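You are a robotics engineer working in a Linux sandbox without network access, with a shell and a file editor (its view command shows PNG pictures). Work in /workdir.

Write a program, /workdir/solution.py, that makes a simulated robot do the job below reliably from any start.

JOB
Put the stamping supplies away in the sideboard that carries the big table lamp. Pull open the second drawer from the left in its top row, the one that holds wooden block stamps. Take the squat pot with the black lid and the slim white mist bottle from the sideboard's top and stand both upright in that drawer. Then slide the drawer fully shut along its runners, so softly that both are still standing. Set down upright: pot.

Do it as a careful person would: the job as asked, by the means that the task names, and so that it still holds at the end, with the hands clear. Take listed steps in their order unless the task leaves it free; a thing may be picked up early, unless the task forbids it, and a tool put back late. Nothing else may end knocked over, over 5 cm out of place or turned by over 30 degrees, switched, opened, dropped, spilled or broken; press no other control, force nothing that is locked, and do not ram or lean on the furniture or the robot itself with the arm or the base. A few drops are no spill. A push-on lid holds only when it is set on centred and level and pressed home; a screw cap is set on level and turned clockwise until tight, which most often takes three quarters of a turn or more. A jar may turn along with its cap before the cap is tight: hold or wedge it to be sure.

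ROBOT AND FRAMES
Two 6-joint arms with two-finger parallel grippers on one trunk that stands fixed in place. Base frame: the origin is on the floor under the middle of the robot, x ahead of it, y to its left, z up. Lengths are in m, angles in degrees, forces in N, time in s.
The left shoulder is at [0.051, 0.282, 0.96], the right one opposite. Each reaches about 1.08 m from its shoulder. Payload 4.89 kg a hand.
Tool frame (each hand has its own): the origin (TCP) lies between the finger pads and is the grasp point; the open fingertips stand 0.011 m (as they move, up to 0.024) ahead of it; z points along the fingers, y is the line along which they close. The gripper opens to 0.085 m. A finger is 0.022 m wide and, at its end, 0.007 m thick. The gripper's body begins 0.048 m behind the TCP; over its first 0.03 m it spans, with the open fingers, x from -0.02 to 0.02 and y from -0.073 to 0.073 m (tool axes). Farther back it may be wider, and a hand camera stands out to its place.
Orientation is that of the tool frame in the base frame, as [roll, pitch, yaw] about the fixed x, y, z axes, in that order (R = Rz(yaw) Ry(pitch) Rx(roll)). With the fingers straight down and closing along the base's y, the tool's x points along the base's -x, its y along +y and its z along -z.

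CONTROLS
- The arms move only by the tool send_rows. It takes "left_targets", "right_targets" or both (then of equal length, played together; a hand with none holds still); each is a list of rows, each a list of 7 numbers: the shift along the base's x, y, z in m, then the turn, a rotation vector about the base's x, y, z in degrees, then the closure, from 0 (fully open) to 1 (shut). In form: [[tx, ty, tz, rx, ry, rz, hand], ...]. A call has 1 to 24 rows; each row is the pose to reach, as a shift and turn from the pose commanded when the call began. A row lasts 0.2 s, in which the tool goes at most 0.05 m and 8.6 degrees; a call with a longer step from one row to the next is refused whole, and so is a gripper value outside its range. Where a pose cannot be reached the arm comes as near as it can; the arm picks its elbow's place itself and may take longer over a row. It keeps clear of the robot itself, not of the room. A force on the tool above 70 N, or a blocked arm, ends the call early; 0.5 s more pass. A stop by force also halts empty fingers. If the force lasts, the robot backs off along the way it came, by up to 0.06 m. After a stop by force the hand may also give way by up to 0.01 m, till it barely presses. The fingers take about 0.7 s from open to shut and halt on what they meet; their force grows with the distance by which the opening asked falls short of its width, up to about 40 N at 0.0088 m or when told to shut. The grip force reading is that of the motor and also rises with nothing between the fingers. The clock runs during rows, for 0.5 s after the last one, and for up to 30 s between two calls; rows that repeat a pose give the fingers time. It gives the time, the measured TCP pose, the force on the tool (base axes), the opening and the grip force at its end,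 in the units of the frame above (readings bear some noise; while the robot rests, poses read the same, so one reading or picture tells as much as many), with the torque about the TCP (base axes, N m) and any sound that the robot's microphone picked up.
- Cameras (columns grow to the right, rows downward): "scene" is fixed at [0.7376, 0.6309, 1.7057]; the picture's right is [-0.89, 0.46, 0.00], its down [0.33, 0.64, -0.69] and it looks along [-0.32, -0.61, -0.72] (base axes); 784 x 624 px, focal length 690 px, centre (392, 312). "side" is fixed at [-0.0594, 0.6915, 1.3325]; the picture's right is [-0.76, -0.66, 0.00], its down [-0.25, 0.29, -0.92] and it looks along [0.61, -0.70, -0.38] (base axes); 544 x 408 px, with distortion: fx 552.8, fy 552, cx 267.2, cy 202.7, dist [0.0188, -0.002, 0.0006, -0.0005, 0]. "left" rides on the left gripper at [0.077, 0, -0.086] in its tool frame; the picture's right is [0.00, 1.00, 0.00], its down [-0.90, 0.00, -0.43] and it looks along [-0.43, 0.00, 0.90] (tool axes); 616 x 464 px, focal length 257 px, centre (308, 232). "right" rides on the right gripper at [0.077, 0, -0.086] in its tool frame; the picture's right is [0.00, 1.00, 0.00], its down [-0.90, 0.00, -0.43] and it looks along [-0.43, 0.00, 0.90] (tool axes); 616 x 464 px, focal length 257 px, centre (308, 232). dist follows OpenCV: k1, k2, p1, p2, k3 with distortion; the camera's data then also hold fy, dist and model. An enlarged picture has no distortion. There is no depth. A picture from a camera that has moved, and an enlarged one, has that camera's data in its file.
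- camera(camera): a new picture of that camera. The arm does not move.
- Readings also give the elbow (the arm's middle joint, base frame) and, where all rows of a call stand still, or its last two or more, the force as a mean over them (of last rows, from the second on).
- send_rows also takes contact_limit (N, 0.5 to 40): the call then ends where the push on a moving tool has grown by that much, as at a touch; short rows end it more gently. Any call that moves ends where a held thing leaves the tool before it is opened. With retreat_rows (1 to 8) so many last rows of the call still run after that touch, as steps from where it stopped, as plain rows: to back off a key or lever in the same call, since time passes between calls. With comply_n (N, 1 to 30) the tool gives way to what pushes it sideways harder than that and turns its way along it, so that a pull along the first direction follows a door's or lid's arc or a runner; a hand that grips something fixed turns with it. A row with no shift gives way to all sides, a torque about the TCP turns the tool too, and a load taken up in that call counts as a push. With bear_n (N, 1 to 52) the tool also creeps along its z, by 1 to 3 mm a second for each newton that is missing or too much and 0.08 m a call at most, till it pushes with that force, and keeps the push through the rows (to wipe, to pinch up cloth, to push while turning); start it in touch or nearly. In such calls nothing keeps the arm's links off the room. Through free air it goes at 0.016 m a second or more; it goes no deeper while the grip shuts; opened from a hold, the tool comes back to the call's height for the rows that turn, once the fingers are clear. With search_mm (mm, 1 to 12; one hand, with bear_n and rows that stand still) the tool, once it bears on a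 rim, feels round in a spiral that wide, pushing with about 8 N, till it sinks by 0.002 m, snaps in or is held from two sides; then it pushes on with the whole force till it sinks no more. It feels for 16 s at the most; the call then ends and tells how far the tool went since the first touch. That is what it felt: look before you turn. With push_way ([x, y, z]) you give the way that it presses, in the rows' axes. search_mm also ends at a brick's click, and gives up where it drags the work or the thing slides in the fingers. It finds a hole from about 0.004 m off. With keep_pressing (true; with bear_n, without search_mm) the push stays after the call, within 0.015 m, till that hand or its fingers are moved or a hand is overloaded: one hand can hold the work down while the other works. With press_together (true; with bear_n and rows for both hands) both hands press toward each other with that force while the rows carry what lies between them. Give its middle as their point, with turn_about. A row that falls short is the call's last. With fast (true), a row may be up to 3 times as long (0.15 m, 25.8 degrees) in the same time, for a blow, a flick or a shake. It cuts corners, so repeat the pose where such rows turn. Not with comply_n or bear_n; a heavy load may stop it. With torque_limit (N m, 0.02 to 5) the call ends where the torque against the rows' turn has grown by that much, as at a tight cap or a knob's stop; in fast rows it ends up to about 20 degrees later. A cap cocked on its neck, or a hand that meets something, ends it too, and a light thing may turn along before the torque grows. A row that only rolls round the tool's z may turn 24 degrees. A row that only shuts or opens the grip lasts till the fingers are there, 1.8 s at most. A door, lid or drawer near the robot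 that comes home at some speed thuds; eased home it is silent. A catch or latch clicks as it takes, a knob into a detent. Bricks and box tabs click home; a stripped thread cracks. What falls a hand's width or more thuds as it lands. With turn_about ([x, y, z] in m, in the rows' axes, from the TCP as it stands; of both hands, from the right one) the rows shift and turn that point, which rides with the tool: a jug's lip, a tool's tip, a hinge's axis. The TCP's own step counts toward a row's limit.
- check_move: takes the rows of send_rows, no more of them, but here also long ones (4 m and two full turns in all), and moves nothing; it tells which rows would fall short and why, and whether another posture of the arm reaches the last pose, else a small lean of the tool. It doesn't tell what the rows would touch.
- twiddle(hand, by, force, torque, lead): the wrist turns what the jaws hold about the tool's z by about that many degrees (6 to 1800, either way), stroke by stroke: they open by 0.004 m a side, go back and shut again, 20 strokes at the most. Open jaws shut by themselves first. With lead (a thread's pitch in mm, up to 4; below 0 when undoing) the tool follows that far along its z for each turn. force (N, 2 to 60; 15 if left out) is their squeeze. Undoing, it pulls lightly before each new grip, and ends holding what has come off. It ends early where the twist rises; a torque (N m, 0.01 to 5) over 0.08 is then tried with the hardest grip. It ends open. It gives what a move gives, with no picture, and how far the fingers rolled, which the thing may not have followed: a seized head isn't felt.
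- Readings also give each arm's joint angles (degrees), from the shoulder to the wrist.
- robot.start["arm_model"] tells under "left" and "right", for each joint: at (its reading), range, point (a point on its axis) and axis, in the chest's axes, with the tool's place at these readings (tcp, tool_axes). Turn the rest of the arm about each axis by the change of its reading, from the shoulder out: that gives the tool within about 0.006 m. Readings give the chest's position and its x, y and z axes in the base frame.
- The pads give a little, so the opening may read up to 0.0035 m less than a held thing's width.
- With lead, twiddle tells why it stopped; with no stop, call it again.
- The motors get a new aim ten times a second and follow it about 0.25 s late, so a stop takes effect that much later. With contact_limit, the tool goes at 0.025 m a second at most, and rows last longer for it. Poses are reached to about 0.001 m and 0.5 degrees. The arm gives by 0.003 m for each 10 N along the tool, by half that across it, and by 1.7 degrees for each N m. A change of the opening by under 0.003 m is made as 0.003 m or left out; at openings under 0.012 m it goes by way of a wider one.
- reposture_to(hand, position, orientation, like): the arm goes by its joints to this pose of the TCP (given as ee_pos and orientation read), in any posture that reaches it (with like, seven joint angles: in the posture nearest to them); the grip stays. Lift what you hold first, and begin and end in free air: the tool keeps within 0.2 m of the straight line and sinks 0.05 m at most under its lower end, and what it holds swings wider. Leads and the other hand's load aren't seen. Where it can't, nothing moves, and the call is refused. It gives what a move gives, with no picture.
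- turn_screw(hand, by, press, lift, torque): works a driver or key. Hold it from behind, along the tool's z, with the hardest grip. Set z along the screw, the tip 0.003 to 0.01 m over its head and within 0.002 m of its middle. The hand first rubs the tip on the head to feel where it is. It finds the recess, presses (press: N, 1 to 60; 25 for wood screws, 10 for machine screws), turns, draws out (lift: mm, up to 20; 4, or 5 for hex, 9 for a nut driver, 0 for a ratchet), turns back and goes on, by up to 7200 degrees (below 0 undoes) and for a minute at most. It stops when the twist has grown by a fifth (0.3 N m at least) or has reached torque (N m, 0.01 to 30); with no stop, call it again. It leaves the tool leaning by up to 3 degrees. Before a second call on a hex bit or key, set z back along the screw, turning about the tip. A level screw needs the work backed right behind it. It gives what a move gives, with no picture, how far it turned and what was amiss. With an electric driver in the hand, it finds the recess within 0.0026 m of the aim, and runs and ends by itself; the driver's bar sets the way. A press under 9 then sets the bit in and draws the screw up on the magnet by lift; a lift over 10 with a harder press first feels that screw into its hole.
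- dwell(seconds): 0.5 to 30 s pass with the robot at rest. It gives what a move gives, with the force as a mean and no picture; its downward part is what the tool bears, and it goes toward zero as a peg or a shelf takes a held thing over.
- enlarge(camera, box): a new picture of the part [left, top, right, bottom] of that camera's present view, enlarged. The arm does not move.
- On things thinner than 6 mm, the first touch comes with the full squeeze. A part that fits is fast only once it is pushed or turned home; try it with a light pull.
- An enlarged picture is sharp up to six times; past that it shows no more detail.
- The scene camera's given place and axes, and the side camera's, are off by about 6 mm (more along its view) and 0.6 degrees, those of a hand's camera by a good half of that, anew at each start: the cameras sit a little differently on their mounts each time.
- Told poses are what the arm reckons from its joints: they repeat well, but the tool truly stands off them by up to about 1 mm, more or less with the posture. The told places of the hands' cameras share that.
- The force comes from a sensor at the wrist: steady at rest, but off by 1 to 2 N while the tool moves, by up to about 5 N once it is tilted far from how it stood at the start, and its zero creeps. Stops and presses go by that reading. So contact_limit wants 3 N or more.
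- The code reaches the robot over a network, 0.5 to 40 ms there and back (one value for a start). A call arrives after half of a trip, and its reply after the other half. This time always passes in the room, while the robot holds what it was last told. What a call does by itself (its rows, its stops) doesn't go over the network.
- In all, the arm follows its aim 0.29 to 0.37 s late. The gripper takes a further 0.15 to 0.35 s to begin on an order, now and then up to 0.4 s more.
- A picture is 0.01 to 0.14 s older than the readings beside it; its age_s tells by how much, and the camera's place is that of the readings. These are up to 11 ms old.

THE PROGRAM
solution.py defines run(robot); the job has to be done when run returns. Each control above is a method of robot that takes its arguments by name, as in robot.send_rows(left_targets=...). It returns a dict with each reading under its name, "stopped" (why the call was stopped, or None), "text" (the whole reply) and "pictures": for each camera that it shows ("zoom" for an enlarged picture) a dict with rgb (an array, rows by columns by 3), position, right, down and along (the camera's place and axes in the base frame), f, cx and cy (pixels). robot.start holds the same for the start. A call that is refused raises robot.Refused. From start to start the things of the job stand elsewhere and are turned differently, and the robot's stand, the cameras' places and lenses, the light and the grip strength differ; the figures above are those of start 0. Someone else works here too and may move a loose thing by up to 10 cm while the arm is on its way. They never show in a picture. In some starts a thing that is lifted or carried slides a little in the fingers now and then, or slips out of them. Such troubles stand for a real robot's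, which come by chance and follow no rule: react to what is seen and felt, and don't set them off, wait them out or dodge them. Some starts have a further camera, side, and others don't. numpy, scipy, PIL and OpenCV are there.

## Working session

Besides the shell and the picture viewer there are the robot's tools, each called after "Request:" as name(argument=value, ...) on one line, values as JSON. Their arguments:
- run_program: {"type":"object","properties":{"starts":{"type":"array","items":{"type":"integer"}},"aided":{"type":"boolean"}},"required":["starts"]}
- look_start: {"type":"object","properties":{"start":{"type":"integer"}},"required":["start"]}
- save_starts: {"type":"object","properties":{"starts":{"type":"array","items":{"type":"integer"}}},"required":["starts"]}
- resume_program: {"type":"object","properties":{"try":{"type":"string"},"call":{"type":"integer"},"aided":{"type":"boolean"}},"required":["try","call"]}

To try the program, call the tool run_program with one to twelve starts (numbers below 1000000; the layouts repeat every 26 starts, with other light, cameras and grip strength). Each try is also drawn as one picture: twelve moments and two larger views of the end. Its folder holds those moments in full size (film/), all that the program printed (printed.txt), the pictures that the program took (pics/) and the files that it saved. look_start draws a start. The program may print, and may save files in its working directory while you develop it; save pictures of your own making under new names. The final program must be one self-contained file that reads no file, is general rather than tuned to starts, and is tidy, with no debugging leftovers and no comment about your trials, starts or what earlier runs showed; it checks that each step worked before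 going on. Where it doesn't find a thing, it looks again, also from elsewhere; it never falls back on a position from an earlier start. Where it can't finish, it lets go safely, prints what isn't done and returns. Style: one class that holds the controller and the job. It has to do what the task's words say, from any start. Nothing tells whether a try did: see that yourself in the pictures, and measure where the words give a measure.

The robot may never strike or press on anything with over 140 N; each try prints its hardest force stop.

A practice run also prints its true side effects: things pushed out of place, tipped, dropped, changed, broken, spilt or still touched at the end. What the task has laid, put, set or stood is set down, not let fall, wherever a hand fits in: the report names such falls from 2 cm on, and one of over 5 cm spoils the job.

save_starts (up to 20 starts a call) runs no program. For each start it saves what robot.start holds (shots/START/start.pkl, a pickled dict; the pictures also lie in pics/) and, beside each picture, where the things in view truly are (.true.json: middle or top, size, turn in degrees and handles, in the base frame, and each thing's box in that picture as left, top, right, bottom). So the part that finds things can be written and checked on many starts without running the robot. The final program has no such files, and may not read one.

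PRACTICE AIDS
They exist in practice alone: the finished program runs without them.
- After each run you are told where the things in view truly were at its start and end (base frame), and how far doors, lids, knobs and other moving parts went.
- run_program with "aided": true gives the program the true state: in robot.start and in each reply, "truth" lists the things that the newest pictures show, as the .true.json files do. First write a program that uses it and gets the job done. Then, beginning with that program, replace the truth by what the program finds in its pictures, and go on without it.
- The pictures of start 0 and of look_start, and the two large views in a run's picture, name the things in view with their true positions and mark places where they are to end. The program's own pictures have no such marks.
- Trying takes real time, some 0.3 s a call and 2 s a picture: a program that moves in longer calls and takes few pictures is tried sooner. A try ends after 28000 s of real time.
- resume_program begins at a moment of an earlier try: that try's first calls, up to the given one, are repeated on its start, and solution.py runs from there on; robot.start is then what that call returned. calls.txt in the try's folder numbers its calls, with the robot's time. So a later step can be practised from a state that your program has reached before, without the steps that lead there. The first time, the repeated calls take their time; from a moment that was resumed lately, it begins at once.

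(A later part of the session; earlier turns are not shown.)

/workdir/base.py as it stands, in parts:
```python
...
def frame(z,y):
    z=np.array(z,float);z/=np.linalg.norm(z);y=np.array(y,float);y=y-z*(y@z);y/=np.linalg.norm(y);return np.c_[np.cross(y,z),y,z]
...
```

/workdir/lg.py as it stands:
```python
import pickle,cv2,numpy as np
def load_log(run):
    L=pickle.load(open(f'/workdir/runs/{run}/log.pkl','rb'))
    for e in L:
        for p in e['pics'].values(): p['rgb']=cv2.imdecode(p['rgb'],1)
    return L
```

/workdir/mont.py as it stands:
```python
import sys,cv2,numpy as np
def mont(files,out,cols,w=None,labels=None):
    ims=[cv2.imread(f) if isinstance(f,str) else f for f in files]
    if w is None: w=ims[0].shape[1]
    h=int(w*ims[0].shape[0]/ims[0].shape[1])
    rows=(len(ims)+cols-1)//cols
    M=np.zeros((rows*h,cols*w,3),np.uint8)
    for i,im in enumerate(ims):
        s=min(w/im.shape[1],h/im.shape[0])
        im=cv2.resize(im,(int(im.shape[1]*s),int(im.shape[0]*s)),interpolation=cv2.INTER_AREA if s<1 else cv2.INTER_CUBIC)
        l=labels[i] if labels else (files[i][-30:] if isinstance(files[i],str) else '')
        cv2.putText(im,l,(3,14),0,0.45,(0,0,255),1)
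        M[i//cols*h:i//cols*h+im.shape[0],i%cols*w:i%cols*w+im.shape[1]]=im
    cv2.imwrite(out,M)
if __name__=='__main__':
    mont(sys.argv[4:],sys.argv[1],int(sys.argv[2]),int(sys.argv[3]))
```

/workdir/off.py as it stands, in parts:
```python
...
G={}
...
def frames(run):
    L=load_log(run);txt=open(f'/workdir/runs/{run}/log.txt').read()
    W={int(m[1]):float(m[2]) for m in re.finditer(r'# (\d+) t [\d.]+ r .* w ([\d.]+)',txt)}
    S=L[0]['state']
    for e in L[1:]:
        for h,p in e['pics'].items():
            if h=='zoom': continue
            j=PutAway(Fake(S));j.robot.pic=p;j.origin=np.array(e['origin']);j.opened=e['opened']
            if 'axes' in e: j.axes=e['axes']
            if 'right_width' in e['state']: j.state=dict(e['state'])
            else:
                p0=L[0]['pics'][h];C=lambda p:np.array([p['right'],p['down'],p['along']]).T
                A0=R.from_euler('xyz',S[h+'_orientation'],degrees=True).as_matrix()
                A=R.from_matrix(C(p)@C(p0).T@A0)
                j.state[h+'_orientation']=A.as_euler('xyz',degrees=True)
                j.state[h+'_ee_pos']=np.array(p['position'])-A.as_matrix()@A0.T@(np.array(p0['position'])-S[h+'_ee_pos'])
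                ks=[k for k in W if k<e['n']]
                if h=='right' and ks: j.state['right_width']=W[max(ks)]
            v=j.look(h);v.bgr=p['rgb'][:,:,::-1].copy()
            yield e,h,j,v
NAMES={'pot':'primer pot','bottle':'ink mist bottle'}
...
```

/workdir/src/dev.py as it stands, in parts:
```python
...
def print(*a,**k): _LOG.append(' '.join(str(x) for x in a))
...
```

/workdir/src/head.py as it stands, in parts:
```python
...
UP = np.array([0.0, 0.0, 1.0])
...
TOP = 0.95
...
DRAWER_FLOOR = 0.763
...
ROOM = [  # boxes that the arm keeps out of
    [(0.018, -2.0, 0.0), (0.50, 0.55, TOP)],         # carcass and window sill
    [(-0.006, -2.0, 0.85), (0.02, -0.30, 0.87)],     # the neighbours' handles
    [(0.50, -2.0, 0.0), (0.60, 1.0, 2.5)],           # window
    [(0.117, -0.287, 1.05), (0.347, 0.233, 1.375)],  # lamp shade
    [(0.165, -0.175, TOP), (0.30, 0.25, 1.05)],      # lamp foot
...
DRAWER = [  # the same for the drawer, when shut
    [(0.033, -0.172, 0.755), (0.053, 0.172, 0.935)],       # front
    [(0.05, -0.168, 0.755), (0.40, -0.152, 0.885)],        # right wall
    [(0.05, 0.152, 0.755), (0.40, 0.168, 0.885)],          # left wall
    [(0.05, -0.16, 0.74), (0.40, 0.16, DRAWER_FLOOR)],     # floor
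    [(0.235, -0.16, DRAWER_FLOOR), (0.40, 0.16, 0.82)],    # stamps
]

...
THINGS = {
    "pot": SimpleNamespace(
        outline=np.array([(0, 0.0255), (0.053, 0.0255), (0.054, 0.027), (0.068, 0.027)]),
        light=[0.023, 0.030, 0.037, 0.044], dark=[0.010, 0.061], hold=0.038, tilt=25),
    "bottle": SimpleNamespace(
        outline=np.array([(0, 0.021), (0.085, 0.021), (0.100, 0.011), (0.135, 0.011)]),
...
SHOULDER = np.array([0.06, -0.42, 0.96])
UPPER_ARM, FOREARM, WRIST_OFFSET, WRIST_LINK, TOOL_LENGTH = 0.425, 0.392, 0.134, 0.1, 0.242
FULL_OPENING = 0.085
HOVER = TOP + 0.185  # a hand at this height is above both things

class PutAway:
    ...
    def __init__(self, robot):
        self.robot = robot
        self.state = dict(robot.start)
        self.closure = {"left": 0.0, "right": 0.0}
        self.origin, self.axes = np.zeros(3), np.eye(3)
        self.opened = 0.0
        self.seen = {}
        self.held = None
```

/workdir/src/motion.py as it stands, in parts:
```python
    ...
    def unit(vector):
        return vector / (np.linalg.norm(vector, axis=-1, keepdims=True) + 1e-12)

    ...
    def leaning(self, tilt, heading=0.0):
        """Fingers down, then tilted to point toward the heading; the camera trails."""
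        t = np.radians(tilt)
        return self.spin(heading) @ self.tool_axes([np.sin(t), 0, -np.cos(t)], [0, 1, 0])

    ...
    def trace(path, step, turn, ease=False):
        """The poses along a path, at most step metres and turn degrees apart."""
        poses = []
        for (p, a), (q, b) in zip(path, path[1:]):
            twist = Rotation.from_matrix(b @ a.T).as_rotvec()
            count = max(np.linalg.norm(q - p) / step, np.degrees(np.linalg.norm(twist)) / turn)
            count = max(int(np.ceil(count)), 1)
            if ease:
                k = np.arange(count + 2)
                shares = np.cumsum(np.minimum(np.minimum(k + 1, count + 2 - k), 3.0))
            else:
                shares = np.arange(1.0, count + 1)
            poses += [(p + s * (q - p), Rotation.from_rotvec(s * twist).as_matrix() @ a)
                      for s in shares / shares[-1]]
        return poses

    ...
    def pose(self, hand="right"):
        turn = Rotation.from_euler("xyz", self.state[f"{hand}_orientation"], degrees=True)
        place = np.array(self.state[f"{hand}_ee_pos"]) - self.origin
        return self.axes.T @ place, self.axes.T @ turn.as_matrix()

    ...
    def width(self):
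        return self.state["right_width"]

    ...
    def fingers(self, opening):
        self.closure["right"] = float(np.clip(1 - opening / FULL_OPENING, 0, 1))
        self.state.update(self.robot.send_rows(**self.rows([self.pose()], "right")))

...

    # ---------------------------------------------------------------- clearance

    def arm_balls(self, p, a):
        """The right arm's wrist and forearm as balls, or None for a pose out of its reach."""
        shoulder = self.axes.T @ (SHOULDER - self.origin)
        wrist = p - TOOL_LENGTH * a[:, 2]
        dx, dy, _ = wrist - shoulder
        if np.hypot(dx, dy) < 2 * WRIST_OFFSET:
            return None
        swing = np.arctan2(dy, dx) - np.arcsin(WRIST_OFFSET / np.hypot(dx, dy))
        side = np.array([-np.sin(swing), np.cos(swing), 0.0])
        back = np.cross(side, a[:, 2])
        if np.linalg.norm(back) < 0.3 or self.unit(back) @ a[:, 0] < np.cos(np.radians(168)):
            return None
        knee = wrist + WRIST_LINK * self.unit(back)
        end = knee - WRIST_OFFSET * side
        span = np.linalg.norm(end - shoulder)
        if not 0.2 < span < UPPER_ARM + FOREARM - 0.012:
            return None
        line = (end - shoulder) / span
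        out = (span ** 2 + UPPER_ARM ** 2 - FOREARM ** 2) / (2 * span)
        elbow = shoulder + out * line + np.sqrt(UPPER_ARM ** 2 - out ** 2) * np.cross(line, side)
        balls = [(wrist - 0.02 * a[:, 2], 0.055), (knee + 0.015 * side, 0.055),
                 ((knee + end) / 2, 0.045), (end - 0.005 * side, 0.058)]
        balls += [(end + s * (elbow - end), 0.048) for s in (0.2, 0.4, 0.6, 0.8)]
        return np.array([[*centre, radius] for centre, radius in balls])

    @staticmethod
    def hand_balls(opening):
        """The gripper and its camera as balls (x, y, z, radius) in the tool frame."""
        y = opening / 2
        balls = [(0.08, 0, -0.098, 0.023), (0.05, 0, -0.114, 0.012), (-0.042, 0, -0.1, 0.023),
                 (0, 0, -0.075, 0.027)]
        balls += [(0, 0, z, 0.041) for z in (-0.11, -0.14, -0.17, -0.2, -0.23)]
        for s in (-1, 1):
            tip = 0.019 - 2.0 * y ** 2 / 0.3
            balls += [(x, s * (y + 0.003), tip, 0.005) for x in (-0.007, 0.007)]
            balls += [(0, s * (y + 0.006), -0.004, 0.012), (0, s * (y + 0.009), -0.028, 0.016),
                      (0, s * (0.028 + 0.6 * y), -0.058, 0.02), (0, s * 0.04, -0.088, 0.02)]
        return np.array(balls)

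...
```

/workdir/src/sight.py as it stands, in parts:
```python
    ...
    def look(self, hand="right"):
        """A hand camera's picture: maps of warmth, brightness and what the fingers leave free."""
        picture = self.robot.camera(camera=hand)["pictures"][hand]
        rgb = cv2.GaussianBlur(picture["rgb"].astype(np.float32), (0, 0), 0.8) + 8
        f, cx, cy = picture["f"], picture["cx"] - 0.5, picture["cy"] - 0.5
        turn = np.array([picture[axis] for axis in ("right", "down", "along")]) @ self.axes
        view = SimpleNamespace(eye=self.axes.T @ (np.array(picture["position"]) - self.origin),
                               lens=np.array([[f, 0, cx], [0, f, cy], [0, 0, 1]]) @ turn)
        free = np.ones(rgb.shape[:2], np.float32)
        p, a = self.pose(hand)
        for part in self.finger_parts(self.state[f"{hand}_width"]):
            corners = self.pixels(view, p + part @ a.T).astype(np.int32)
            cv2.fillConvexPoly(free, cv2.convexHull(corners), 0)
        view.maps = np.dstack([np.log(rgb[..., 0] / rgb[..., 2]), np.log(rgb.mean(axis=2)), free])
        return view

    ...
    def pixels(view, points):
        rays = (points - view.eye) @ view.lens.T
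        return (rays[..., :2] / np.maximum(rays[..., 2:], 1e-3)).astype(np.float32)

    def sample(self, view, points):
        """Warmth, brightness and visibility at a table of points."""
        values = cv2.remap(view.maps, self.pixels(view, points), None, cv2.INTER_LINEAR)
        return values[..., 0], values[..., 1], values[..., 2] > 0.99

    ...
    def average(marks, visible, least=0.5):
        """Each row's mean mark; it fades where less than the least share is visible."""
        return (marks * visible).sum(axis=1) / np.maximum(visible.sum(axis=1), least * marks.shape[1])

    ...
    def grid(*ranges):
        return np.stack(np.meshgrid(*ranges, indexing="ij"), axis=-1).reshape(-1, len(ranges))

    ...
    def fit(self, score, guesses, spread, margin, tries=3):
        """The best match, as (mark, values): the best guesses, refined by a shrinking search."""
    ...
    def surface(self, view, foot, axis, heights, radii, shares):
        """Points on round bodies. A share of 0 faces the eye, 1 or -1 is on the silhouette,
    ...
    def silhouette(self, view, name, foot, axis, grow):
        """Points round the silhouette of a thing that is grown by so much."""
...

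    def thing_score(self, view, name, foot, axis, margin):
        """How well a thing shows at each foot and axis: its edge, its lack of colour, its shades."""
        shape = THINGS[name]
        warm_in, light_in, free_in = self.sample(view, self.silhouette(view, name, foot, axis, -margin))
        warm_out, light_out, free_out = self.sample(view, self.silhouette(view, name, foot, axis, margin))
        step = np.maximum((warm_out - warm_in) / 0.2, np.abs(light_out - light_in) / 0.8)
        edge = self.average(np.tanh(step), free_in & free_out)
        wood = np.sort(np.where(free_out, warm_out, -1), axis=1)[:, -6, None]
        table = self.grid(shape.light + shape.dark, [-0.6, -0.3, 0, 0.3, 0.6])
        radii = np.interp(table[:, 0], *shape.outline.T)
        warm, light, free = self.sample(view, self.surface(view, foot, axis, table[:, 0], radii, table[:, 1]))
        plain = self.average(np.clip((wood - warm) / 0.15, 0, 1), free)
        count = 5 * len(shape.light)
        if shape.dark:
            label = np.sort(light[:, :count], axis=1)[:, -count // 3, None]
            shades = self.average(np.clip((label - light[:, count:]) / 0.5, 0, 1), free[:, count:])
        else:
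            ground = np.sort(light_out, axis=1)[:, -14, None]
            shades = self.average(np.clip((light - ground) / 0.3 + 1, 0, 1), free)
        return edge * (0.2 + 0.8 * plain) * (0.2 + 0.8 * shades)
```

View /workdir/v/a.png

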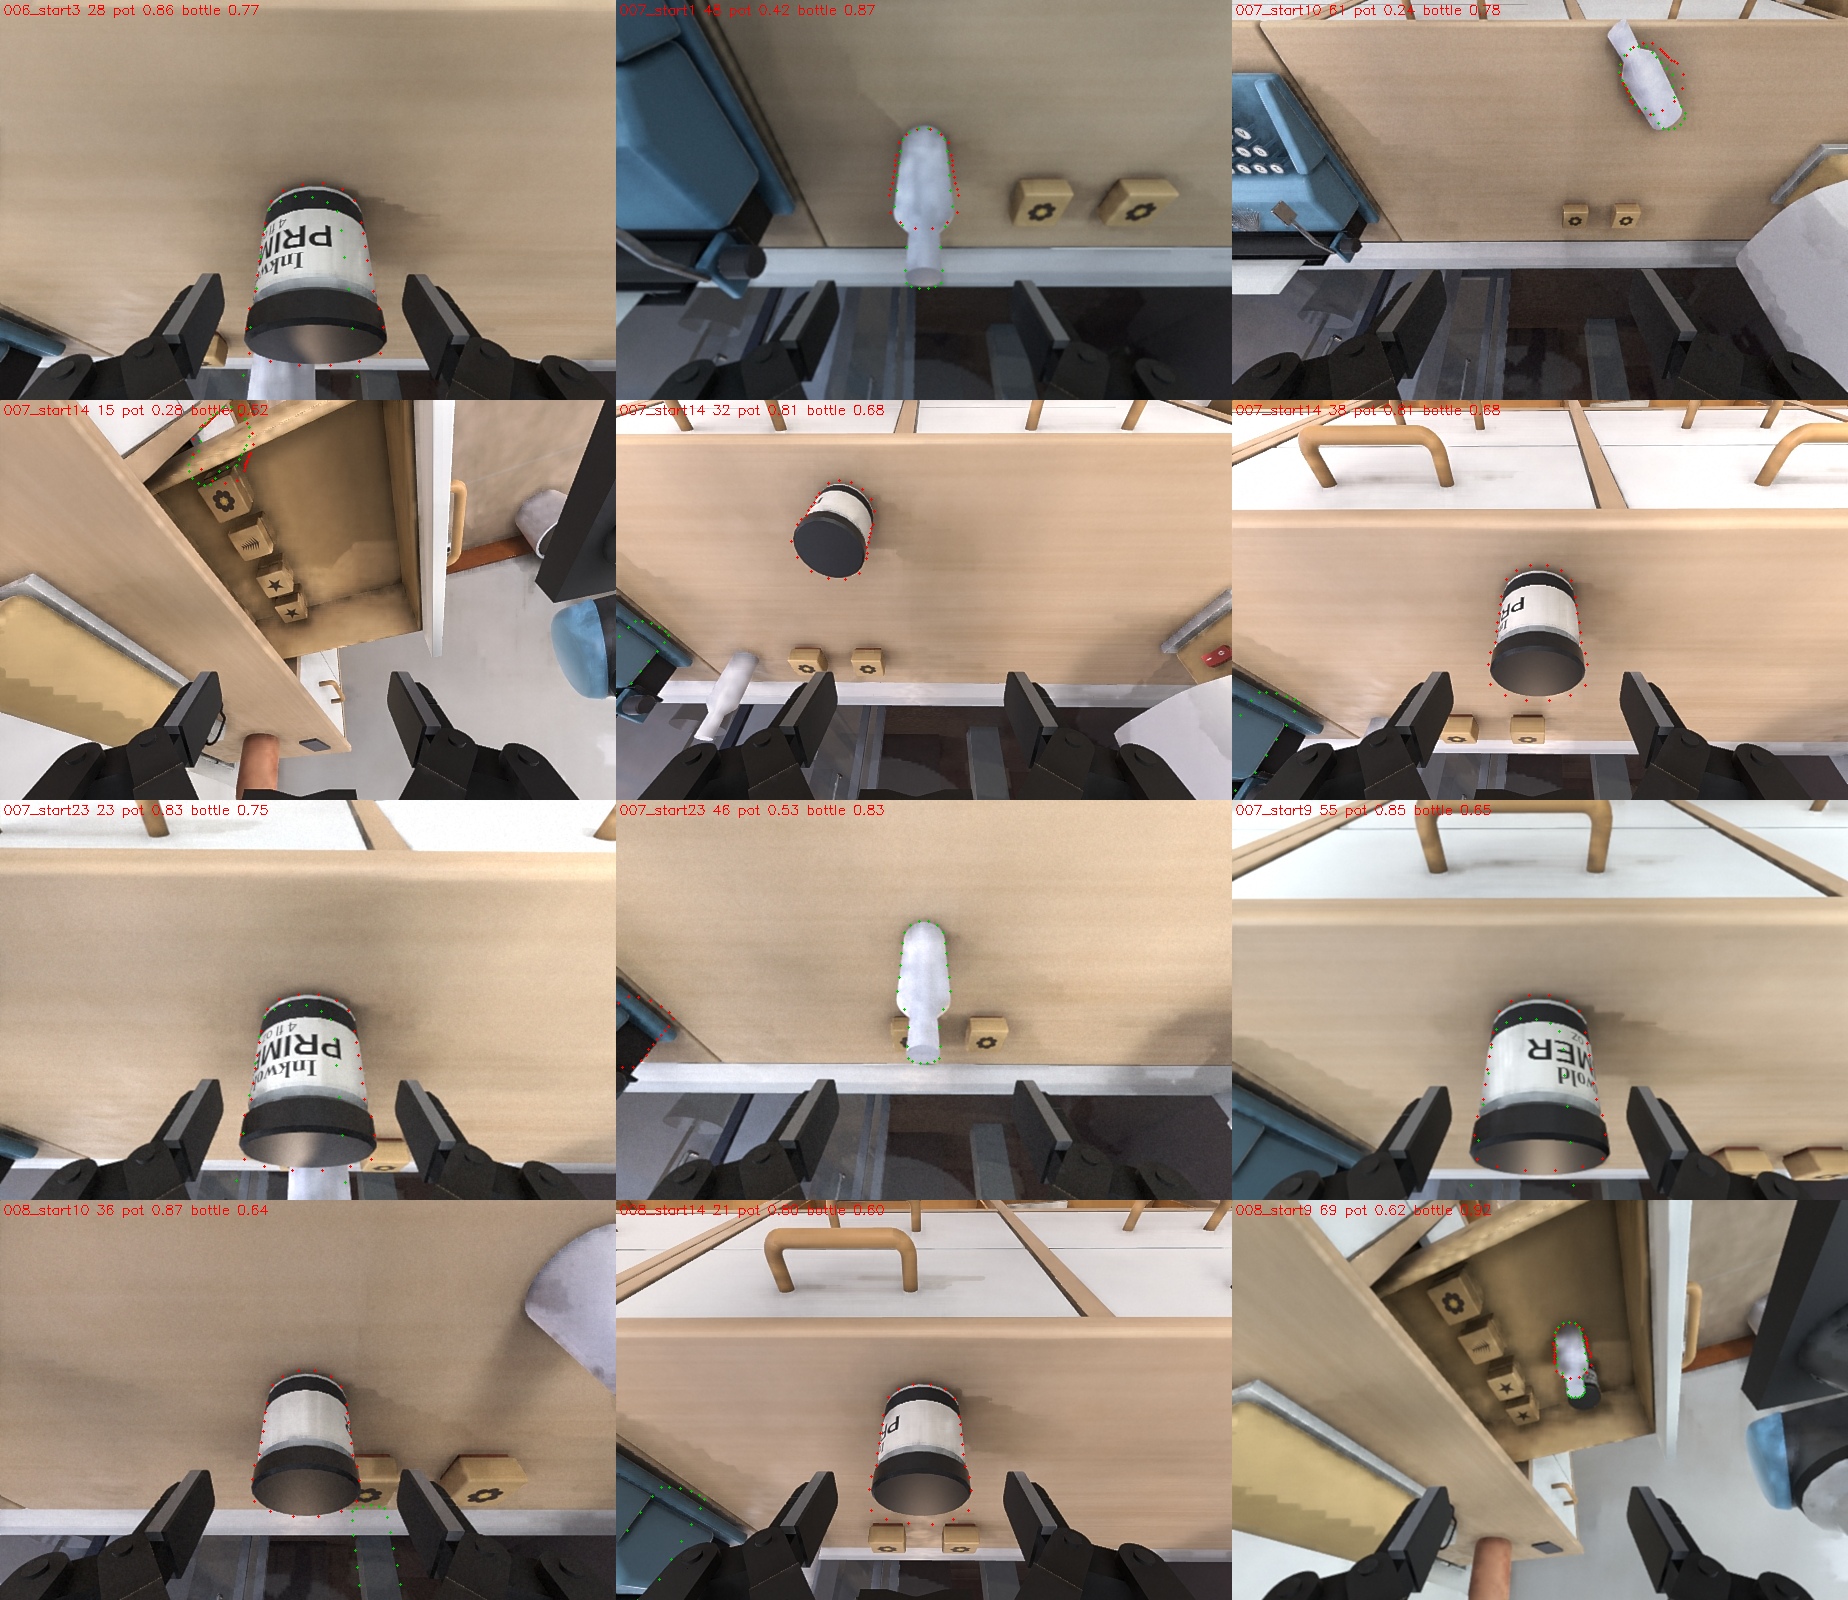

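```bash
cd /workdir && python3 - <<'E'
s=open('src/sight.py').read()
s=s.replace('''        view = SimpleNamespace(eye=self.axes.T @ (np.array(picture["position"]) - self.origin),
                               lens=np.array([[f, 0, cx], [0, f, cy], [0, 0, 1]]) @ turn)
        free = np.ones(rgb.shape[:2], np.float32)
        p, a = self.pose(hand)
''','''        p, a = self.pose(hand)
        eye = self.axes.T @ (np.array(picture["position"]) - self.origin) + a @ self.mount[hand]
        view = SimpleNamespace(eye=eye, lens=np.array([[f, 0, cx], [0, f, cy], [0, 0, 1]]) @ turn)
        free = np.ones(rgb.shape[:2], np.float32)
''')
a=s.index('    def thing_score')
s=s[:a]+'''    def thing_score(self, view, wood, name, foot, axis, margin):
        """How well a thing shows at each foot and axis: its edge, its lack of colour, its shades."""
        shape = THINGS[name]
        inner = self.sample(view, self.silhouette(view, name, foot, axis, -margin))
        outer = self.sample(view, self.silhouette(view, name, foot, axis, margin))
        step = np.maximum((outer[0] - inner[0]) / 0.2, np.abs(outer[1] - inner[1]) / 0.8)
        edge = self.average(np.tanh(step), inner[2] & outer[2])
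        heights, shares = self.grid(shape.light + shape.dark, np.linspace(-0.6, 0.6, 5)).T
        radii = np.interp(heights, *shape.outline.T)
        warm, light, free = self.sample(view, self.surface(view, foot, axis, heights, radii, shares))
        plain = np.minimum((wood[0] - warm) / 0.15, (warm - wood[0] + 0.85) / 0.15)
        count = 5 * len(shape.light)
        if shape.dark:
            label = np.sort(light[:, :count], axis=1)[:, -count // 3, None]
            shades = np.clip((label - light[:, count:]) / 0.5, 0, 1)
            shades = self.average(shades, free[:, count:]) * np.clip(label[:, 0] - wood[1] + 1.2, 0, 1)
        else:
            shades = self.average(np.clip((light - wood[1]) / 0.3 + 1.7, 0, 1), free) ** 2
        return edge * (0.1 + 0.9 * self.average(np.clip(plain, 0, 1), free)) * (0.1 + 0.9 * shades)

    def ground(self, support, step):
        """A grid of places on the sideboard's top or on the floor of the open drawer."""
        if support == TOP:
            places = self.grid(np.arange(0.02, 0.41, step), np.arange(-0.91, 0.2, step), [TOP])
            return places[(places[:, 1] < -0.2) | (places[:, 0] < 0.15)]
        return self.grid(np.arange(0.07 - self.opened, 0.02, step), np.arange(-0.135, 0.136, step),
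                         [DRAWER_FLOOR])

    def wood(self, view, support):
        """The warmth and brightness of a support's bare wood."""
        warm, light, visible = self.sample(view, self.ground(support, 0.015)[None])
        if not visible.any():
            return np.median(view.maps[..., :2], axis=(0, 1))
        return np.median(warm[visible]), np.median(light[visible])

    @staticmethod
    def resting(name, values):
        """Feet and axes of things at (x, y, z) on a support; a fourth value lays them that way."""
        if values.shape[1] == 3:
            return values, np.tile(UP, (len(values), 1))
        axis = np.column_stack([np.cos(values[:, 3]), np.sin(values[:, 3]), 0 * values[:, 3]])
        outline = THINGS[name].outline
        return values[:, :3] + outline[0, 1] * UP - outline[-1, 0] / 2 * axis, axis

    def match(self, view, name, support):
        """The best match for a thing that stands or lies on a support."""
        wood = self.wood(view, support)

        def score(values, margin):
            return self.thing_score(view, wood, name, *self.resting(name, values), margin)

        def likely(step):
            places = self.ground(support, step)
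            warm, _, visible = self.sample(view, places[:, None] + 0.02 * UP)
            return places[(visible & (warm < wood[0] - 0.08))[:, 0]]

        places, turns = likely(0.009), np.radians(np.arange(0, 360, 12))
        if len(places) == 0 or len(likely(0.006)) == 0:
            return SimpleNamespace(name=name, mark=0.0)
        lying = np.column_stack([np.repeat(places, len(turns), axis=0), np.tile(turns, len(places))])
        mark, values = max(self.fit(score, likely(0.006), [0.003, 0.003, 0], 0.005),
                           self.fit(score, lying, [0.004, 0.004, 0, 0.1], 0.005),
                           key=lambda match: match[0])
        foot, axis = self.resting(name, values[None])
        return SimpleNamespace(name=name, mark=mark, foot=foot[0], axis=axis[0], support=support)

    def blank(self, view, thing):
        """Mark a thing's part of a picture as explained."""
        points = self.silhouette(view, thing.name, thing.foot[None], thing.axis[None], 0.003)
        mask = np.zeros(view.maps.shape[:2], np.uint8)
        cv2.fillConvexPoly(mask, cv2.convexHull(self.pixels(view, points[0]).astype(np.int32)), 1)
        view.maps[mask > 0, 2] = 0

    def recognise(self, view, support, names):
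        """Those of the named things that show on a support; the plainest is taken first."""
        found = {}
        while len(found) < len(names):
            best = max((self.match(view, name, support) for name in names if name not in found),
                       key=lambda thing: thing.mark)
            if best.mark < GOOD_MATCH:
                break
            found[best.name] = best
            self.blank(view, best)
        return found

    def find_stamps(self, view, places):
        """The places at which a block stamp's top shows: a dark motif on plain warm wood."""
        angles = np.radians(np.arange(0, 360, 30))
        ring = np.column_stack([np.cos(angles), np.sin(angles), 0 * angles])
        motif = np.vstack([radius * ring for radius in (0.003, 0.007, 0.011)])
        warm, light, visible = self.sample(view, places[:, None] + 0.021 * ring)
        dark = np.sort(self.sample(view, places[:, None] + motif)[1], axis=1)[:, :12].mean(axis=1)
        marks = (light.min(axis=1) - dark) * (visible & (warm > self.wood(view, TOP)[0])).all(axis=1)
        stamps = []
        while marks.max() > 0.15:
            stamps.append(np.r_[places[marks.argmax()],marks.max()])
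            marks[np.linalg.norm(places - stamps[-1][:3], axis=1) < 0.04] = 0
        return stamps

    def calibrate(self, view):
        """Find how far the right camera sits off its told place, from where it sees the fingers."""
        p, a = self.pose()
        start, end, inward = np.array(FINGER_EDGES).transpose(1, 0, 2)
        edge = np.vstack([start + share * (end - start) for share in np.linspace(0, 1, 5)])
        inward = np.tile(self.unit(inward), (5, 1))
        edge, inward = (np.vstack([part, part * [1, -1, 1]]) @ a.T for part in (edge, inward))

        def score(shifts, margin):
            points = p + edge - (shifts @ a.T)[:, None]
            finger, behind = (self.sample(view, points + s * margin * inward)[1] for s in (1, -1))
            return (np.tanh((behind - finger) / 0.6) * (np.minimum(finger, behind) > 0)).mean(axis=1)

        shifts = self.grid(*(np.arange(-span, span, 0.0015) for span in (0.012, 0.009, 0.021)))
        mark, shift = self.fit(score, shifts, [0.0008] * 3, 0.0015)
        if mark > GOOD_MATCH:
            self.mount["right"] += shift
        return mark > GOOD_MATCH
'''
open('src/sight.py','w').write(s)
s=open('src/head.py').read()
s=s.replace('''FULL_OPENING = 0.085
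''','''FULL_OPENING, HANDLE_OPENING = 0.085, 0.034
FINGER_EDGES = [  # one side's outline at the handle opening: from, to, inward (tool frame)
    [(0.0131, 0.0568, -0.0517), (0.0155, 0.0458, -0.0297), (0, -1, -0.6)],
    [(0.0128, 0.0276, -0.0149), (0.0112, 0.0282, 0.0057), (0, -1, 0)],
    [(0.0101, 0.0180, 0.0204), (0.0101, 0.0200, 0.0204), (0, 0, -1)],
    [(-0.011, 0.0171, 0.0170), (-0.011, 0.0173, -0.0119), (0, 1, 0)],
    [(0.0104, 0.0047, -0.0493), (0.0110, 0.0087, -0.0490), (0, 0, -1)],
]
GOOD_MATCH = 0.55
''')
s=s.replace('''        self.origin, self.axes =''','''        self.mount = {"left": np.zeros(3), "right": np.zeros(3)}
        self.origin, self.axes =''')
open('src/head.py','w').write(s)
s=open('off.py').read()
s=s.replace("    S=L[0]['state']\n","    S=L[0]['state'];mount=None\n")
s=s.replace("            v=j.look(h);","""            if h=='right':
                if mount is None: j.calibrate(j.look(h));mount=j.mount['right']
                j.mount['right']=mount
            v=j.look(h);""")
open('off.py','w').write(s)
E
cat > t6.py <<'E'
from off import *
import sys
rows=[];G['GOOD_MATCH']=.3
runs=sys.argv[1:] or sorted(os.path.basename(x) for x in glob.glob('runs/00[678]*'))
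for r in runs:
    for e,h,j,v in frames(r):
        if h!='right' or j.width()<.08: continue
        now={t['name']:t for t in e['truth']}
        z=TOP if j.pose()[0][1]<-.2 else DRAWER_FLOOR;where='top' if z==TOP else 'dr'
        t0=time.time();F=j.recognise(v,z,list(THINGS));dt=time.time()-t0
        for nm,N in NAMES.items():
            t=e['T'].get(N);Hh=THINGS[nm].outline[-1,0];m=F.get(nm)
            there=t is not None and abs(t['foot_top_z'][0]-z)<.004
            d=(m.foot+m.axis*Hh/2-(np.array(t['centre'])-j.origin))[:2]*1e3 if there and m else None
            ok=d is not None and np.abs(d).max()<15 and (m.axis[2]>.5)==(t['tilt']<10)
            rows.append((r,e['n'],nm,where,there,N in now,ok,m.mark if m else 0,d,j.pose()[0][2],np.linalg.norm(m.foot-v.eye) if m else 0,dt,m))
        if j.pose()[0][2]>1.25 or where=='dr':
            pl=j.ground(TOP,.004)+.028*UP if where=='top' else j.grid(np.arange(.07-j.opened,.08,.004),np.arange(-.135,.136,.004),[.819])
            St=j.find_stamps(v,pl);Tt=np.array([np.array(t['centre'])-j.origin for t in e['truth'] if 'stamp' in t['name']]+[[9,9,9]])
            print(r[2:],e['n'],where,[(round(float(s[3]),2),int(1e3*np.linalg.norm(Tt[:,:2]-s[:2],axis=1).min())) for s in St])
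pickle.dump([x[:-1]+(vars(x[-1]) if x[-1] else None,) for x in rows],open('v/rows.pkl','wb'))
for nm in NAMES:
  for where in('top','dr'):
    Rr=[x for x in rows if x[2]==nm and x[3]==where]
    print(nm,where,'hit marks',np.round(np.sort([x[7] for x in Rr if x[6]]),2)[:25],len([x for x in Rr if x[6]]))
    print('   false',[(x[0][2:],x[1],round(x[7],2),x[4],np.round(x[12].foot[:2],2).tolist(),int(x[12].axis[2])) for x in sorted([x for x in Rr if not x[6] and x[12]],key=lambda x:-x[7])[:6]])
    print('   missed',[(x[0][2:],x[1]) for x in Rr if x[4] and x[5] and not x[6]])
    for lo,hi in((0,.14),(.14,.2),(.2,.33),(.33,2)):
        D=np.array([x[8] for x in Rr if x[6] and lo<x[10]<=hi])
        if len(D): print('   dist',lo,hi,len(D),'mean',D.mean(0).round(1),'sd',D.std(0).round(1),'max',np.abs(D).max(0).round(1))
print(np.mean([x[11] for x in rows]))
E
python3 t6.py
```

```text
6_start3 15 dr [(0.72, 0), (0.63, 3), (0.54, 3), (0.37, 191), (0.32, 1), (0.17, 139), (0.17, 192)]
6_start3 17 top [(0.64, 3), (0.24, 42)]
6_start3 47 dr [(0.73, 0), (0.64, 0), (0.54, 3), (0.41, 191), (0.3, 42), (0.27, 3), (0.18, 193)]
6_start3 49 top [(0.63, 3), (0.2, 44)]
6_start3 74 dr [(0.74, 0), (0.61, 0), (0.57, 3), (0.31, 191), (0.3, 1), (0.22, 41), (0.21, 43), (0.17, 193)]
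7_start0 15 dr [(0.75, 5), (0.63, 4), (0.62, 3), (0.37, 190), (0.27, 5), (0.17, 190)]
7_start0 17 top [(0.63, 10), (0.62, 9), (0.18, 37)]
7_start0 42 dr [(0.67, 5), (0.64, 4), (0.6, 3), (0.32, 190), (0.24, 5), (0.18, 188)]
7_start0 44 top [(0.64, 3), (0.6, 10), (0.18, 46)]
7_start0 69 dr [(0.72, 5), (0.64, 4), (0.5, 4), (0.36, 190), (0.29, 5), (0.26, 35), (0.17, 187)]
7_start1 15 dr [(0.72, 1), (0.6, 0), (0.54, 3), (0.42, 41), (0.35, 192), (0.29, 1), (0.2, 44)]
7_start1 17 top [(0.51, 3), (0.47, 3), (0.15, 50)]
7_start1 42 dr [(0.69, 1), (0.63, 0), (0.53, 3), (0.32, 4), (0.21, 192), (0.17, 41), (0.17, 59), (0.17, 44)]
7_start1 44 top [(0.53, 3), (0.51, 6)]
7_start1 61 top [(0.53, 6), (0.49, 3)]
7_start1 86 dr [(0.68, 1), (0.63, 4), (0.49, 3), (0.33, 192), (0.29, 4), (0.19, 44), (0.18, 59), (0.18, 41)]
7_start10 15 dr [(0.74, 0), (0.7, 3), (0.5, 4), (0.29, 187), (0.28, 87), (0.19, 25), (0.18, 32), (0.17, 35), (0.16, 43)]
7_start10 17 top [(0.7, 2), (0.68, 6)]
7_start10 42 dr [(0.76, 0), (0.58, 3), (0.48, 1), (0.32, 187), (0.27, 40), (0.2, 35), (0.2, 25)]
7_start10 44 top [(0.71, 2), (0.65, 6), (0.15, 42)]
7_start10 61 top [(0.69, 2), (0.67, 2)]
7_start12 15 dr [(0.7, 0), (0.61, 3), (0.59, 1), (0.36, 191), (0.24, 43), (0.22, 35), (0.18, 56), (0.15, 25)]
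7_start12 17 top [(0.65, 7), (0.61, 99)]
7_start12 42 dr [(0.78, 0), (0.57, 1), (0.51, 3), (0.28, 191), (0.26, 44), (0.26, 30), (0.16, 25)]
7_start12 44 top [(0.63, 103), (0.62, 5), (0.16, 50)]
7_start12 69 dr [(0.68, 0), (0.55, 0), (0.54, 1), (0.3, 191), (0.2, 30), (0.17, 43), (0.16, 25)]
7_start14 15 dr [(0.71, 4), (0.6, 3), (0.46, 8), (0.31, 47), (0.27, 191), (0.26, 7), (0.19, 59), (0.18, 107)]
7_start14 17 top [(0.67, 2), (0.64, 2), (0.23, 43)]
7_start14 34 top [(0.71, 2), (0.61, 2), (0.28, 43)]
7_start14 59 dr [(0.7, 3), (0.64, 1), (0.54, 0), (0.27, 7), (0.26, 191), (0.19, 48), (0.17, 45)]
7_start14 61 top [(0.68, 2), (0.65, 2), (0.2, 50)]
7_start14 77 top [(0.64, 6), (0.63, 2), (0.17, 50), (0.16, 43)]
7_start14 102 dr [(0.76, 4), (0.62, 3), (0.51, 8), (0.24, 8), (0.24, 43), (0.21, 191)]
7_start23 15 dr [(0.62, 3), (0.62, 0), (0.52, 3), (0.3, 192), (0.3, 40), (0.29, 7), (0.16, 192)]
7_start23 17 top [(0.59, 2)]
7_start23 42 dr [(0.68, 6), (0.59, 7), (0.56, 3), (0.28, 191), (0.28, 7), (0.22, 43), (0.16, 191)]
7_start23 44 top [(0.61, 2), (0.15, 54)]
7_start23 69 dr [(0.6, 7), (0.59, 6), (0.54, 3), (0.39, 191), (0.32, 44), (0.26, 43), (0.25, 7), (0.16, 193)]
7_start6 15 dr [(0.75, 3), (0.68, 3), (0.63, 4), (0.31, 3), (0.3, 191), (0.24, 60), (0.22, 47)]
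7_start6 17 top [(0.67, 101), (0.6, 2)]
7_start6 42 dr [(0.75, 3), (0.67, 3), (0.64, 4), (0.31, 3), (0.3, 191)]
7_start6 44 top [(0.64, 101), (0.6, 6)]
7_start6 69 dr [(0.78, 3), (0.66, 4), (0.59, 0), (0.32, 191), (0.3, 1), (0.26, 60), (0.23, 43), (0.23, 44)]
7_start9 15 dr [(0.68, 4), (0.6, 1), (0.57, 5), (0.26, 24), (0.25, 191), (0.22, 36)]
7_start9 17 top [(0.57, 103), (0.55, 3), (0.16, 107)]
7_start9 32 top [(0.57, 103), (0.52, 3), (0.2, 103), (0.16, 69)]
7_start9 49 top [(0.56, 107), (0.5, 3), (0.2, 103), (0.17, 50)]
7_start9 74 dr [(0.7, 3), (0.62, 5), (0.62, 1), (0.27, 2), (0.22, 191)]
7_start9 76 top [(0.59, 107), (0.56, 7), (0.16, 107), (0.16, 69)]
7_start9 101 dr [(0.73, 3), (0.61, 1), (0.59, 5), (0.24, 2), (0.19, 192)]
8_start1 15 dr [(0.7, 0), (0.6, 0), (0.51, 3), (0.37, 191), (0.29, 3), (0.24, 43)]
8_start1 17 top [(0.52, 3), (0.47, 3), (0.16, 50)]
8_start1 42 dr [(0.71, 0), (0.59, 0), (0.52, 3), (0.34, 191), (0.33, 3), (0.19, 43), (0.17, 42)]
8_start1 44 top [(0.52, 6), (0.51, 3)]
8_start1 69 dr [(0.74, 0), (0.59, 0), (0.55, 3), (0.33, 3), (0.32, 42), (0.31, 191), (0.17, 41)]
8_start10 15 dr [(0.73, 0), (0.62, 3), (0.56, 1), (0.24, 131), (0.23, 36), (0.21, 187), (0.2, 75), (0.17, 40), (0.17, 32), (0.15, 44)]
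8_start10 17 top [(0.73, 2), (0.69, 2)]
8_start10 32 top [(0.72, 6), (0.68, 2), (0.16, 43)]
8_start10 57 dr [(0.82, 0), (0.63, 3), (0.46, 1), (0.42, 191), (0.19, 23), (0.17, 45)]
8_start10 59 top [(0.73, 2), (0.68, 2), (0.17, 50)]
8_start10 84 dr [(0.73, 0), (0.6, 3), (0.6, 1), (0.29, 191), (0.26, 30), (0.18, 26), (0.16, 45)]
8_start14 15 dr [(0.71, 4), (0.58, 3), (0.52, 5), (0.34, 47), (0.26, 6), (0.24, 191), (0.15, 59)]
8_start14 17 top [(0.64, 2), (0.61, 2), (0.16, 50)]
8_start14 42 dr [(0.72, 4), (0.59, 3), (0.51, 4), (0.3, 191), (0.19, 6), (0.19, 47), (0.18, 45)]
8_start14 44 top [(0.7, 2), (0.62, 2), (0.23, 43), (0.17, 50)]
8_start14 61 top [(0.66, 2), (0.63, 2), (0.21, 43), (0.17, 50)]
8_start14 86 dr [(0.75, 4), (0.6, 3), (0.54, 7), (0.31, 47), (0.29, 191), (0.2, 6), (0.19, 56)]
8_start9 15 dr [(0.75, 5), (0.6, 5), (0.58, 1), (0.26, 37), (0.17, 191), (0.17, 24)]
8_start9 17 top [(0.57, 103), (0.52, 3), (0.18, 107)]
8_start9 42 dr [(0.73, 3), (0.64, 4), (0.58, 1), (0.25, 2)]
8_start9 44 top [(0.6, 107), (0.57, 3)]
8_start9 69 dr [(0.7, 3), (0.61, 1), (0.58, 4), (0.27, 191), (0.23, 1), (0.19, 45)]
pot top hit marks [0.7  0.7  0.73 0.74 0.75 0.77 0.77 0.78 0.8  0.8  0.81 0.81 0.81 0.81 0.81 0.82 0.82 0.82 0.82 0.83 0.83 0.83 0.83 0.83 0.84] 74
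   false [('8_start14', 50, 0.41, False, [0.37, -0.91], 0), ('8_start10', 63, 0.41, False, [0.39, -0.42], 0), ('8_start14', 67, 0.4, False, [0.41, -0.26], 0), ('7_start0', 50, 0.39, False, [0.28, -0.9], 0), ('8_start1', 50, 0.39, False, [0.41, -0.72], 0), ('7_start14', 83, 0.38, False, [0.36, -0.92], 1)]
   missed []
   dist 0 0.14 5 mean [ 0.9 -0.5] sd [1.1 0.5] max [2.3 1. ]
   dist 0.14 0.2 29 mean [ 0.9 -0. ] sd [1.5 0.5] max [4.3 1.2]
   dist 0.2 0.33 22 mean [0.6 0.3] sd [1.1 1. ] max [2.1 1.9]
   dist 0.33 2 18 mean [ 1.2 -0.3] sd [1.3 1.7] max [3.1 3.3]
pot dr hit marks [0.81 0.88 0.88 0.9  0.9  0.9  0.91 0.91 0.91 0.91 0.91 0.92 0.92 0.92 0.92 0.92 0.93 0.93 0.93 0.93 0.93 0.94] 22
   false [('8_start10', 84, 0.93, True, [-0.1, 0.07], 0), ('8_start14', 86, 0.91, True, [-0.1, 0.07], 0), ('8_start9', 69, 0.88, True, [-0.09, 0.14], 0)]
   missed [('8_start10', 84), ('8_start14', 86), ('8_start9', 69)]
   dist 0.33 2 22 mean [-0.4  2.1] sd [1.8 2. ] max [4.8 6.4]
bottle top hit marks [0.62 0.63 0.64 0.64 0.64 0.64 0.64 0.65 0.66 0.67 0.67 0.67 0.68 0.69 0.7  0.7  0.7  0.7  0.71 0.71 0.72 0.72 0.74 0.74 0.75] 102
   false [('7_start10', 59, 0.95, False, [0.12, -0.42], 0), ('7_start10', 61, 0.89, False, [0.12, -0.42], 0), ('7_start9', 34, 0.78, True, [0.17, -0.38], 0), ('7_start0', 21, 0.75, True, [0.2, -0.79], 0), ('7_start1', 21, 0.74, True, [0.24, -0.79], 0), ('8_start10', 36, 0.73, True, [0.37, -0.61], 0)]
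   missed [('6_start3', 26), ('6_start3', 28), ('7_start0', 21), ('7_start0', 23), ('7_start1', 21), ('7_start1', 23), ('7_start10', 21), ('7_start10', 23), ('7_start12', 23), ('7_start14', 19), ('7_start14', 21), ('7_start14', 23), ('7_start14', 36), ('7_start14', 38), ('7_start14', 40), ('7_start23', 21), ('7_start23', 23), ('7_start6', 19), ('7_start6', 21), ('7_start6', 23), ('7_start9', 21), ('7_start9', 23), ('7_start9', 30), ('7_start9', 34), ('7_start9', 36), ('7_start9', 38), ('7_start9', 53), ('7_start9', 55), ('8_start1', 21), ('8_start1', 23), ('8_start10', 21), ('8_start10', 23), ('8_start10', 36), ('8_start10', 38), ('8_start14', 19), ('8_start14', 21), ('8_start14', 23), ('8_start9', 21), ('8_start9', 23)]
   dist 0 0.14 3 mean [-2.1 -1.5] sd [1.4 0.5] max [3.3 2.2]
   dist 0.14 0.2 10 mean [ 1.6 -0.6] sd [1.9 1.4] max [4.8 4.2]
   dist 0.2 0.33 41 mean [ 2.3 -0.5] sd [1.7 1.2] max [5.2 3. ]
   dist 0.33 2 48 mean [2.3 0.7] sd [1.7 2.5] max [10.1  5.4]
bottle dr hit marks [0.9  0.91 0.91 0.92 0.92 0.92 0.92 0.92 0.92 0.93 0.93 0.93] 12
   false [('8_start14', 15, 0.51, False, [-0.12, -0.16], 0), ('7_start9', 15, 0.42, False, [0.01, -0.16], 0), ('8_start9', 15, 0.41, False, [-0.01, -0.16], 1), ('8_start9', 42, 0.41, False, [-0.13, -0.15], 0), ('7_start9', 74, 0.37, False, [-0.0, -0.16], 1), ('7_start12', 42, 0.37, False, [0.02, -0.16], 0)]
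   missed []
   dist 0.33 2 12 mean [0.5 2.9] sd [1.3 1.5] max [3.2 6.1]
0.671192282471209
```

```bash
cd /workdir && python3 - <<'E'
s=open('src/motion.py').read()
a=s.index('    # ---------------------------------------------------------------- clearance')
s=s[:a]+'''    # ---------------------------------------------------------------- clearance

    def arm_balls(self, p, a):
        """The right arm's wrist and forearm as balls for each pose; None if one is out of reach."""
        shoulder = self.axes.T @ (SHOULDER - self.origin)
        along = a[:, :, 2]
        wrist = p - TOOL_LENGTH * along
        dx, dy, _ = (wrist - shoulder).T
        swing = np.arctan2(dy, dx) - np.arcsin(np.minimum(WRIST_OFFSET / np.hypot(dx, dy), 1))
        side = np.column_stack([-np.sin(swing), np.cos(swing), 0 * swing])
        back = self.unit(np.cross(side, along))
        knee = wrist + WRIST_LINK * back
        end = knee - WRIST_OFFSET * side
        span = np.linalg.norm(end - shoulder, axis=1, keepdims=True)
        if (np.hypot(dx, dy).min() < 2 * WRIST_OFFSET
                or np.abs((side * along).sum(axis=1)).max() > 0.95
                or (back * a[:, :, 0]).sum(axis=1).min() < np.cos(np.radians(168))
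                or span.min() < 0.2 or span.max() > UPPER_ARM + FOREARM - 0.012):
            return None
        line = (end - shoulder) / span
        out = (span ** 2 + UPPER_ARM ** 2 - FOREARM ** 2) / (2 * span)
        elbow = shoulder + out * line + np.sqrt(UPPER_ARM ** 2 - out ** 2) * np.cross(line, side)
        centres = [wrist - 0.025 * along, (wrist + knee) / 2, knee + 0.022 * back, knee,
                   (knee + end) / 2, end - 0.025 * side]
        centres += [end + share * (elbow - end) for share in (0.0, 0.15, 0.3, 0.45, 0.6, 0.8)]
        return np.insert(np.stack(centres, axis=1), 3, 0.042, axis=2)

    @staticmethod
    def hand_balls(opening):
        """The gripper and its camera as balls (x, y, z, radius) in the tool frame."""
        y = opening / 2
        balls = [(0.08, 0, -0.098, 0.023), (0.05, 0, -0.114, 0.012), (-0.042, 0, -0.1, 0.023),
                 (0, 0, -0.075, 0.027)]
        balls += [(0, 0, z, 0.041) for z in (-0.11, -0.14, -0.17, -0.2, -0.23)]
        for s in (-1, 1):
            balls += [(x, s * (y + 0.003), 0.018 - 6 * y ** 2, 0.005) for x in (-0.007, 0.007)]
            balls += [(0, s * (y + 0.006), -0.004, 0.012), (0, s * (y + 0.009), -0.028, 0.016),
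                      (0, s * (0.028 + 0.6 * y), -0.058, 0.02), (0, s * 0.04, -0.088, 0.02)]
        return np.array(balls)

    @staticmethod
    def thing_balls(thing):
        heights, radii = THINGS[thing.name].outline.T
        along = np.linspace(radii[0], heights[-1] - 0.7 * radii[-1], 7)
        return np.column_stack([thing.foot + np.outer(along, thing.axis), np.interp(along, heights, radii)])

    def clearance(self, path, opening, but=None, load=None):
        """The least gap that arm, hand and load keep along a path; -1 if it is out of reach."""
        p, a = map(np.array, zip(path[0], *self.trace(path, 0.015, 6.0)))
        arm = self.arm_balls(p, a)
        if arm is None:
            return -1.0
        own = np.vstack([self.hand_balls(opening), *([self.thing_balls(load)] if load else [])])
        centres = np.hstack([arm[..., :3], p[:, None] + own[:, :3] @ a.transpose(0, 2, 1)])
        centres = centres[:, :, None]
        drawer = np.vstack([DRAWER, *self.drawer_stamps]) - [self.opened, 0, 0]
        boxes = np.vstack([ROOM, drawer, *self.loose_stamps])
        outside = np.maximum(np.maximum(boxes[:, 0] - centres, centres - boxes[:, 1]), 0)
        gaps = [np.linalg.norm(outside, axis=3)]
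        for other in (self.thing_balls(thing) for thing in self.seen.values() if thing.name != but):
            gaps.append(np.linalg.norm(centres - other[:, :3], axis=3) - other[:, 3] - 0.004)
        radii = np.r_[arm[0, :, 3], own[:, 3]]
        return float((np.concatenate(gaps, axis=2).min(axis=2) - radii).min())
'''
s=s.replace('''            poses += [(p + s * (q - p), Rotation.from_rotvec(s * twist).as_matrix() @ a)
                      for s in shares / shares[-1]]
''','''            shares = shares[:, None] / shares[-1]
            poses += zip(p + shares * (q - p), Rotation.from_rotvec(shares * twist).as_matrix() @ a)
''')
open('src/motion.py','w').write(s)
s=open('src/head.py').read()
s=s.replace('''    [(0.235, -0.16, DRAWER_FLOOR), (0.40, 0.16, 0.82)],    # stamps
''','')
s=s.replace('''        self.seen = {}
''','''        self.drawer_stamps, self.loose_stamps = [], []
        self.seen = {}
''')
open('src/head.py','w').write(s)
E
cat > t15.py <<'E'
from off import *
e,h,j,v=[f for f in frames('008_start9')][2]
p0,a0=j.pose();eye=a0.T@(v.eye-p0);lens=v.lens@a0
j.opened=.24;out=[]
g=j.grid(np.arange(-.17,-.01,.02),np.arange(-.135,.136,.02),[DRAWER_FLOOR,DRAWER_FLOOR+.1])
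for x in np.arange(-.16,.03,.03):
 for y in np.arange(-.15,.06,.03):
  for z in(1.06,1.1,1.14):
   for tilt in(0,10,20,30):
    for az in range(0,121,15):
        p=np.array([x,y,z]);a=j.leaning(tilt,az)
        w=SimpleNamespace(eye=p+a@eye,lens=lens@a.T,maps=v.maps)
        cov=j.sample(w,g[None])[2].mean()
        if cov<.85: continue
        c=[]
        for H in((.508,.332),(.608,.332),(.508,.232)):
            j.origin=np.array([*H,0]);c.append(j.clearance([(p,a)],.085))
        if min(c)>.03: out.append((round(cov,2),*p.round(2).tolist(),tilt,az,w.eye.round(2).tolist(),round(min(c),3)))
print(len(out))
for key in(lambda o:o[6][0],lambda o:-o[6][0],lambda o:-o[6][1]):
    for o in sorted([o for o in out if o[0]>.93],key=key)[:6]: print(*o)
    print()
E
python3 t15.py
```

```text
2472
1.0 -0.16 -0.15 1.06 20 0 [-0.27, -0.15, 1.11] 0.113
1.0 -0.16 -0.15 1.06 30 0 [-0.27, -0.15, 1.09] 0.113
1.0 -0.16 -0.15 1.06 30 15 [-0.27, -0.18, 1.09] 0.111
1.0 -0.16 -0.15 1.1 20 0 [-0.27, -0.15, 1.15] 0.153
1.0 -0.16 -0.15 1.1 30 0 [-0.27, -0.15, 1.13] 0.152
1.0 -0.16 -0.15 1.1 30 15 [-0.27, -0.18, 1.13] 0.151

0.99 0.02 -0.15 1.06 0 120 [0.06, -0.22, 1.14] 0.031
1.0 -0.01 -0.15 1.06 10 120 [0.04, -0.23, 1.13] 0.056
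1.0 -0.01 -0.15 1.06 20 120 [0.04, -0.24, 1.11] 0.039
1.0 -0.01 -0.15 1.1 10 120 [0.04, -0.23, 1.17] 0.056
1.0 -0.01 -0.15 1.1 20 120 [0.04, -0.24, 1.15] 0.039
1.0 -0.01 -0.15 1.14 10 120 [0.04, -0.23, 1.21] 0.056

1.0 -0.16 0.03 1.06 20 0 [-0.27, 0.03, 1.11] 0.113
1.0 -0.16 0.03 1.06 30 0 [-0.27, 0.03, 1.09] 0.113
1.0 -0.16 0.03 1.1 30 0 [-0.27, 0.03, 1.13] 0.152
1.0 -0.13 0.03 1.06 20 0 [-0.24, 0.03, 1.11] 0.122
0.94 -0.13 0.03 1.06 30 0 [-0.24, 0.03, 1.09] 0.123
0.94 -0.13 0.03 1.1 30 0 [-0.24, 0.03, 1.13] 0.16
```

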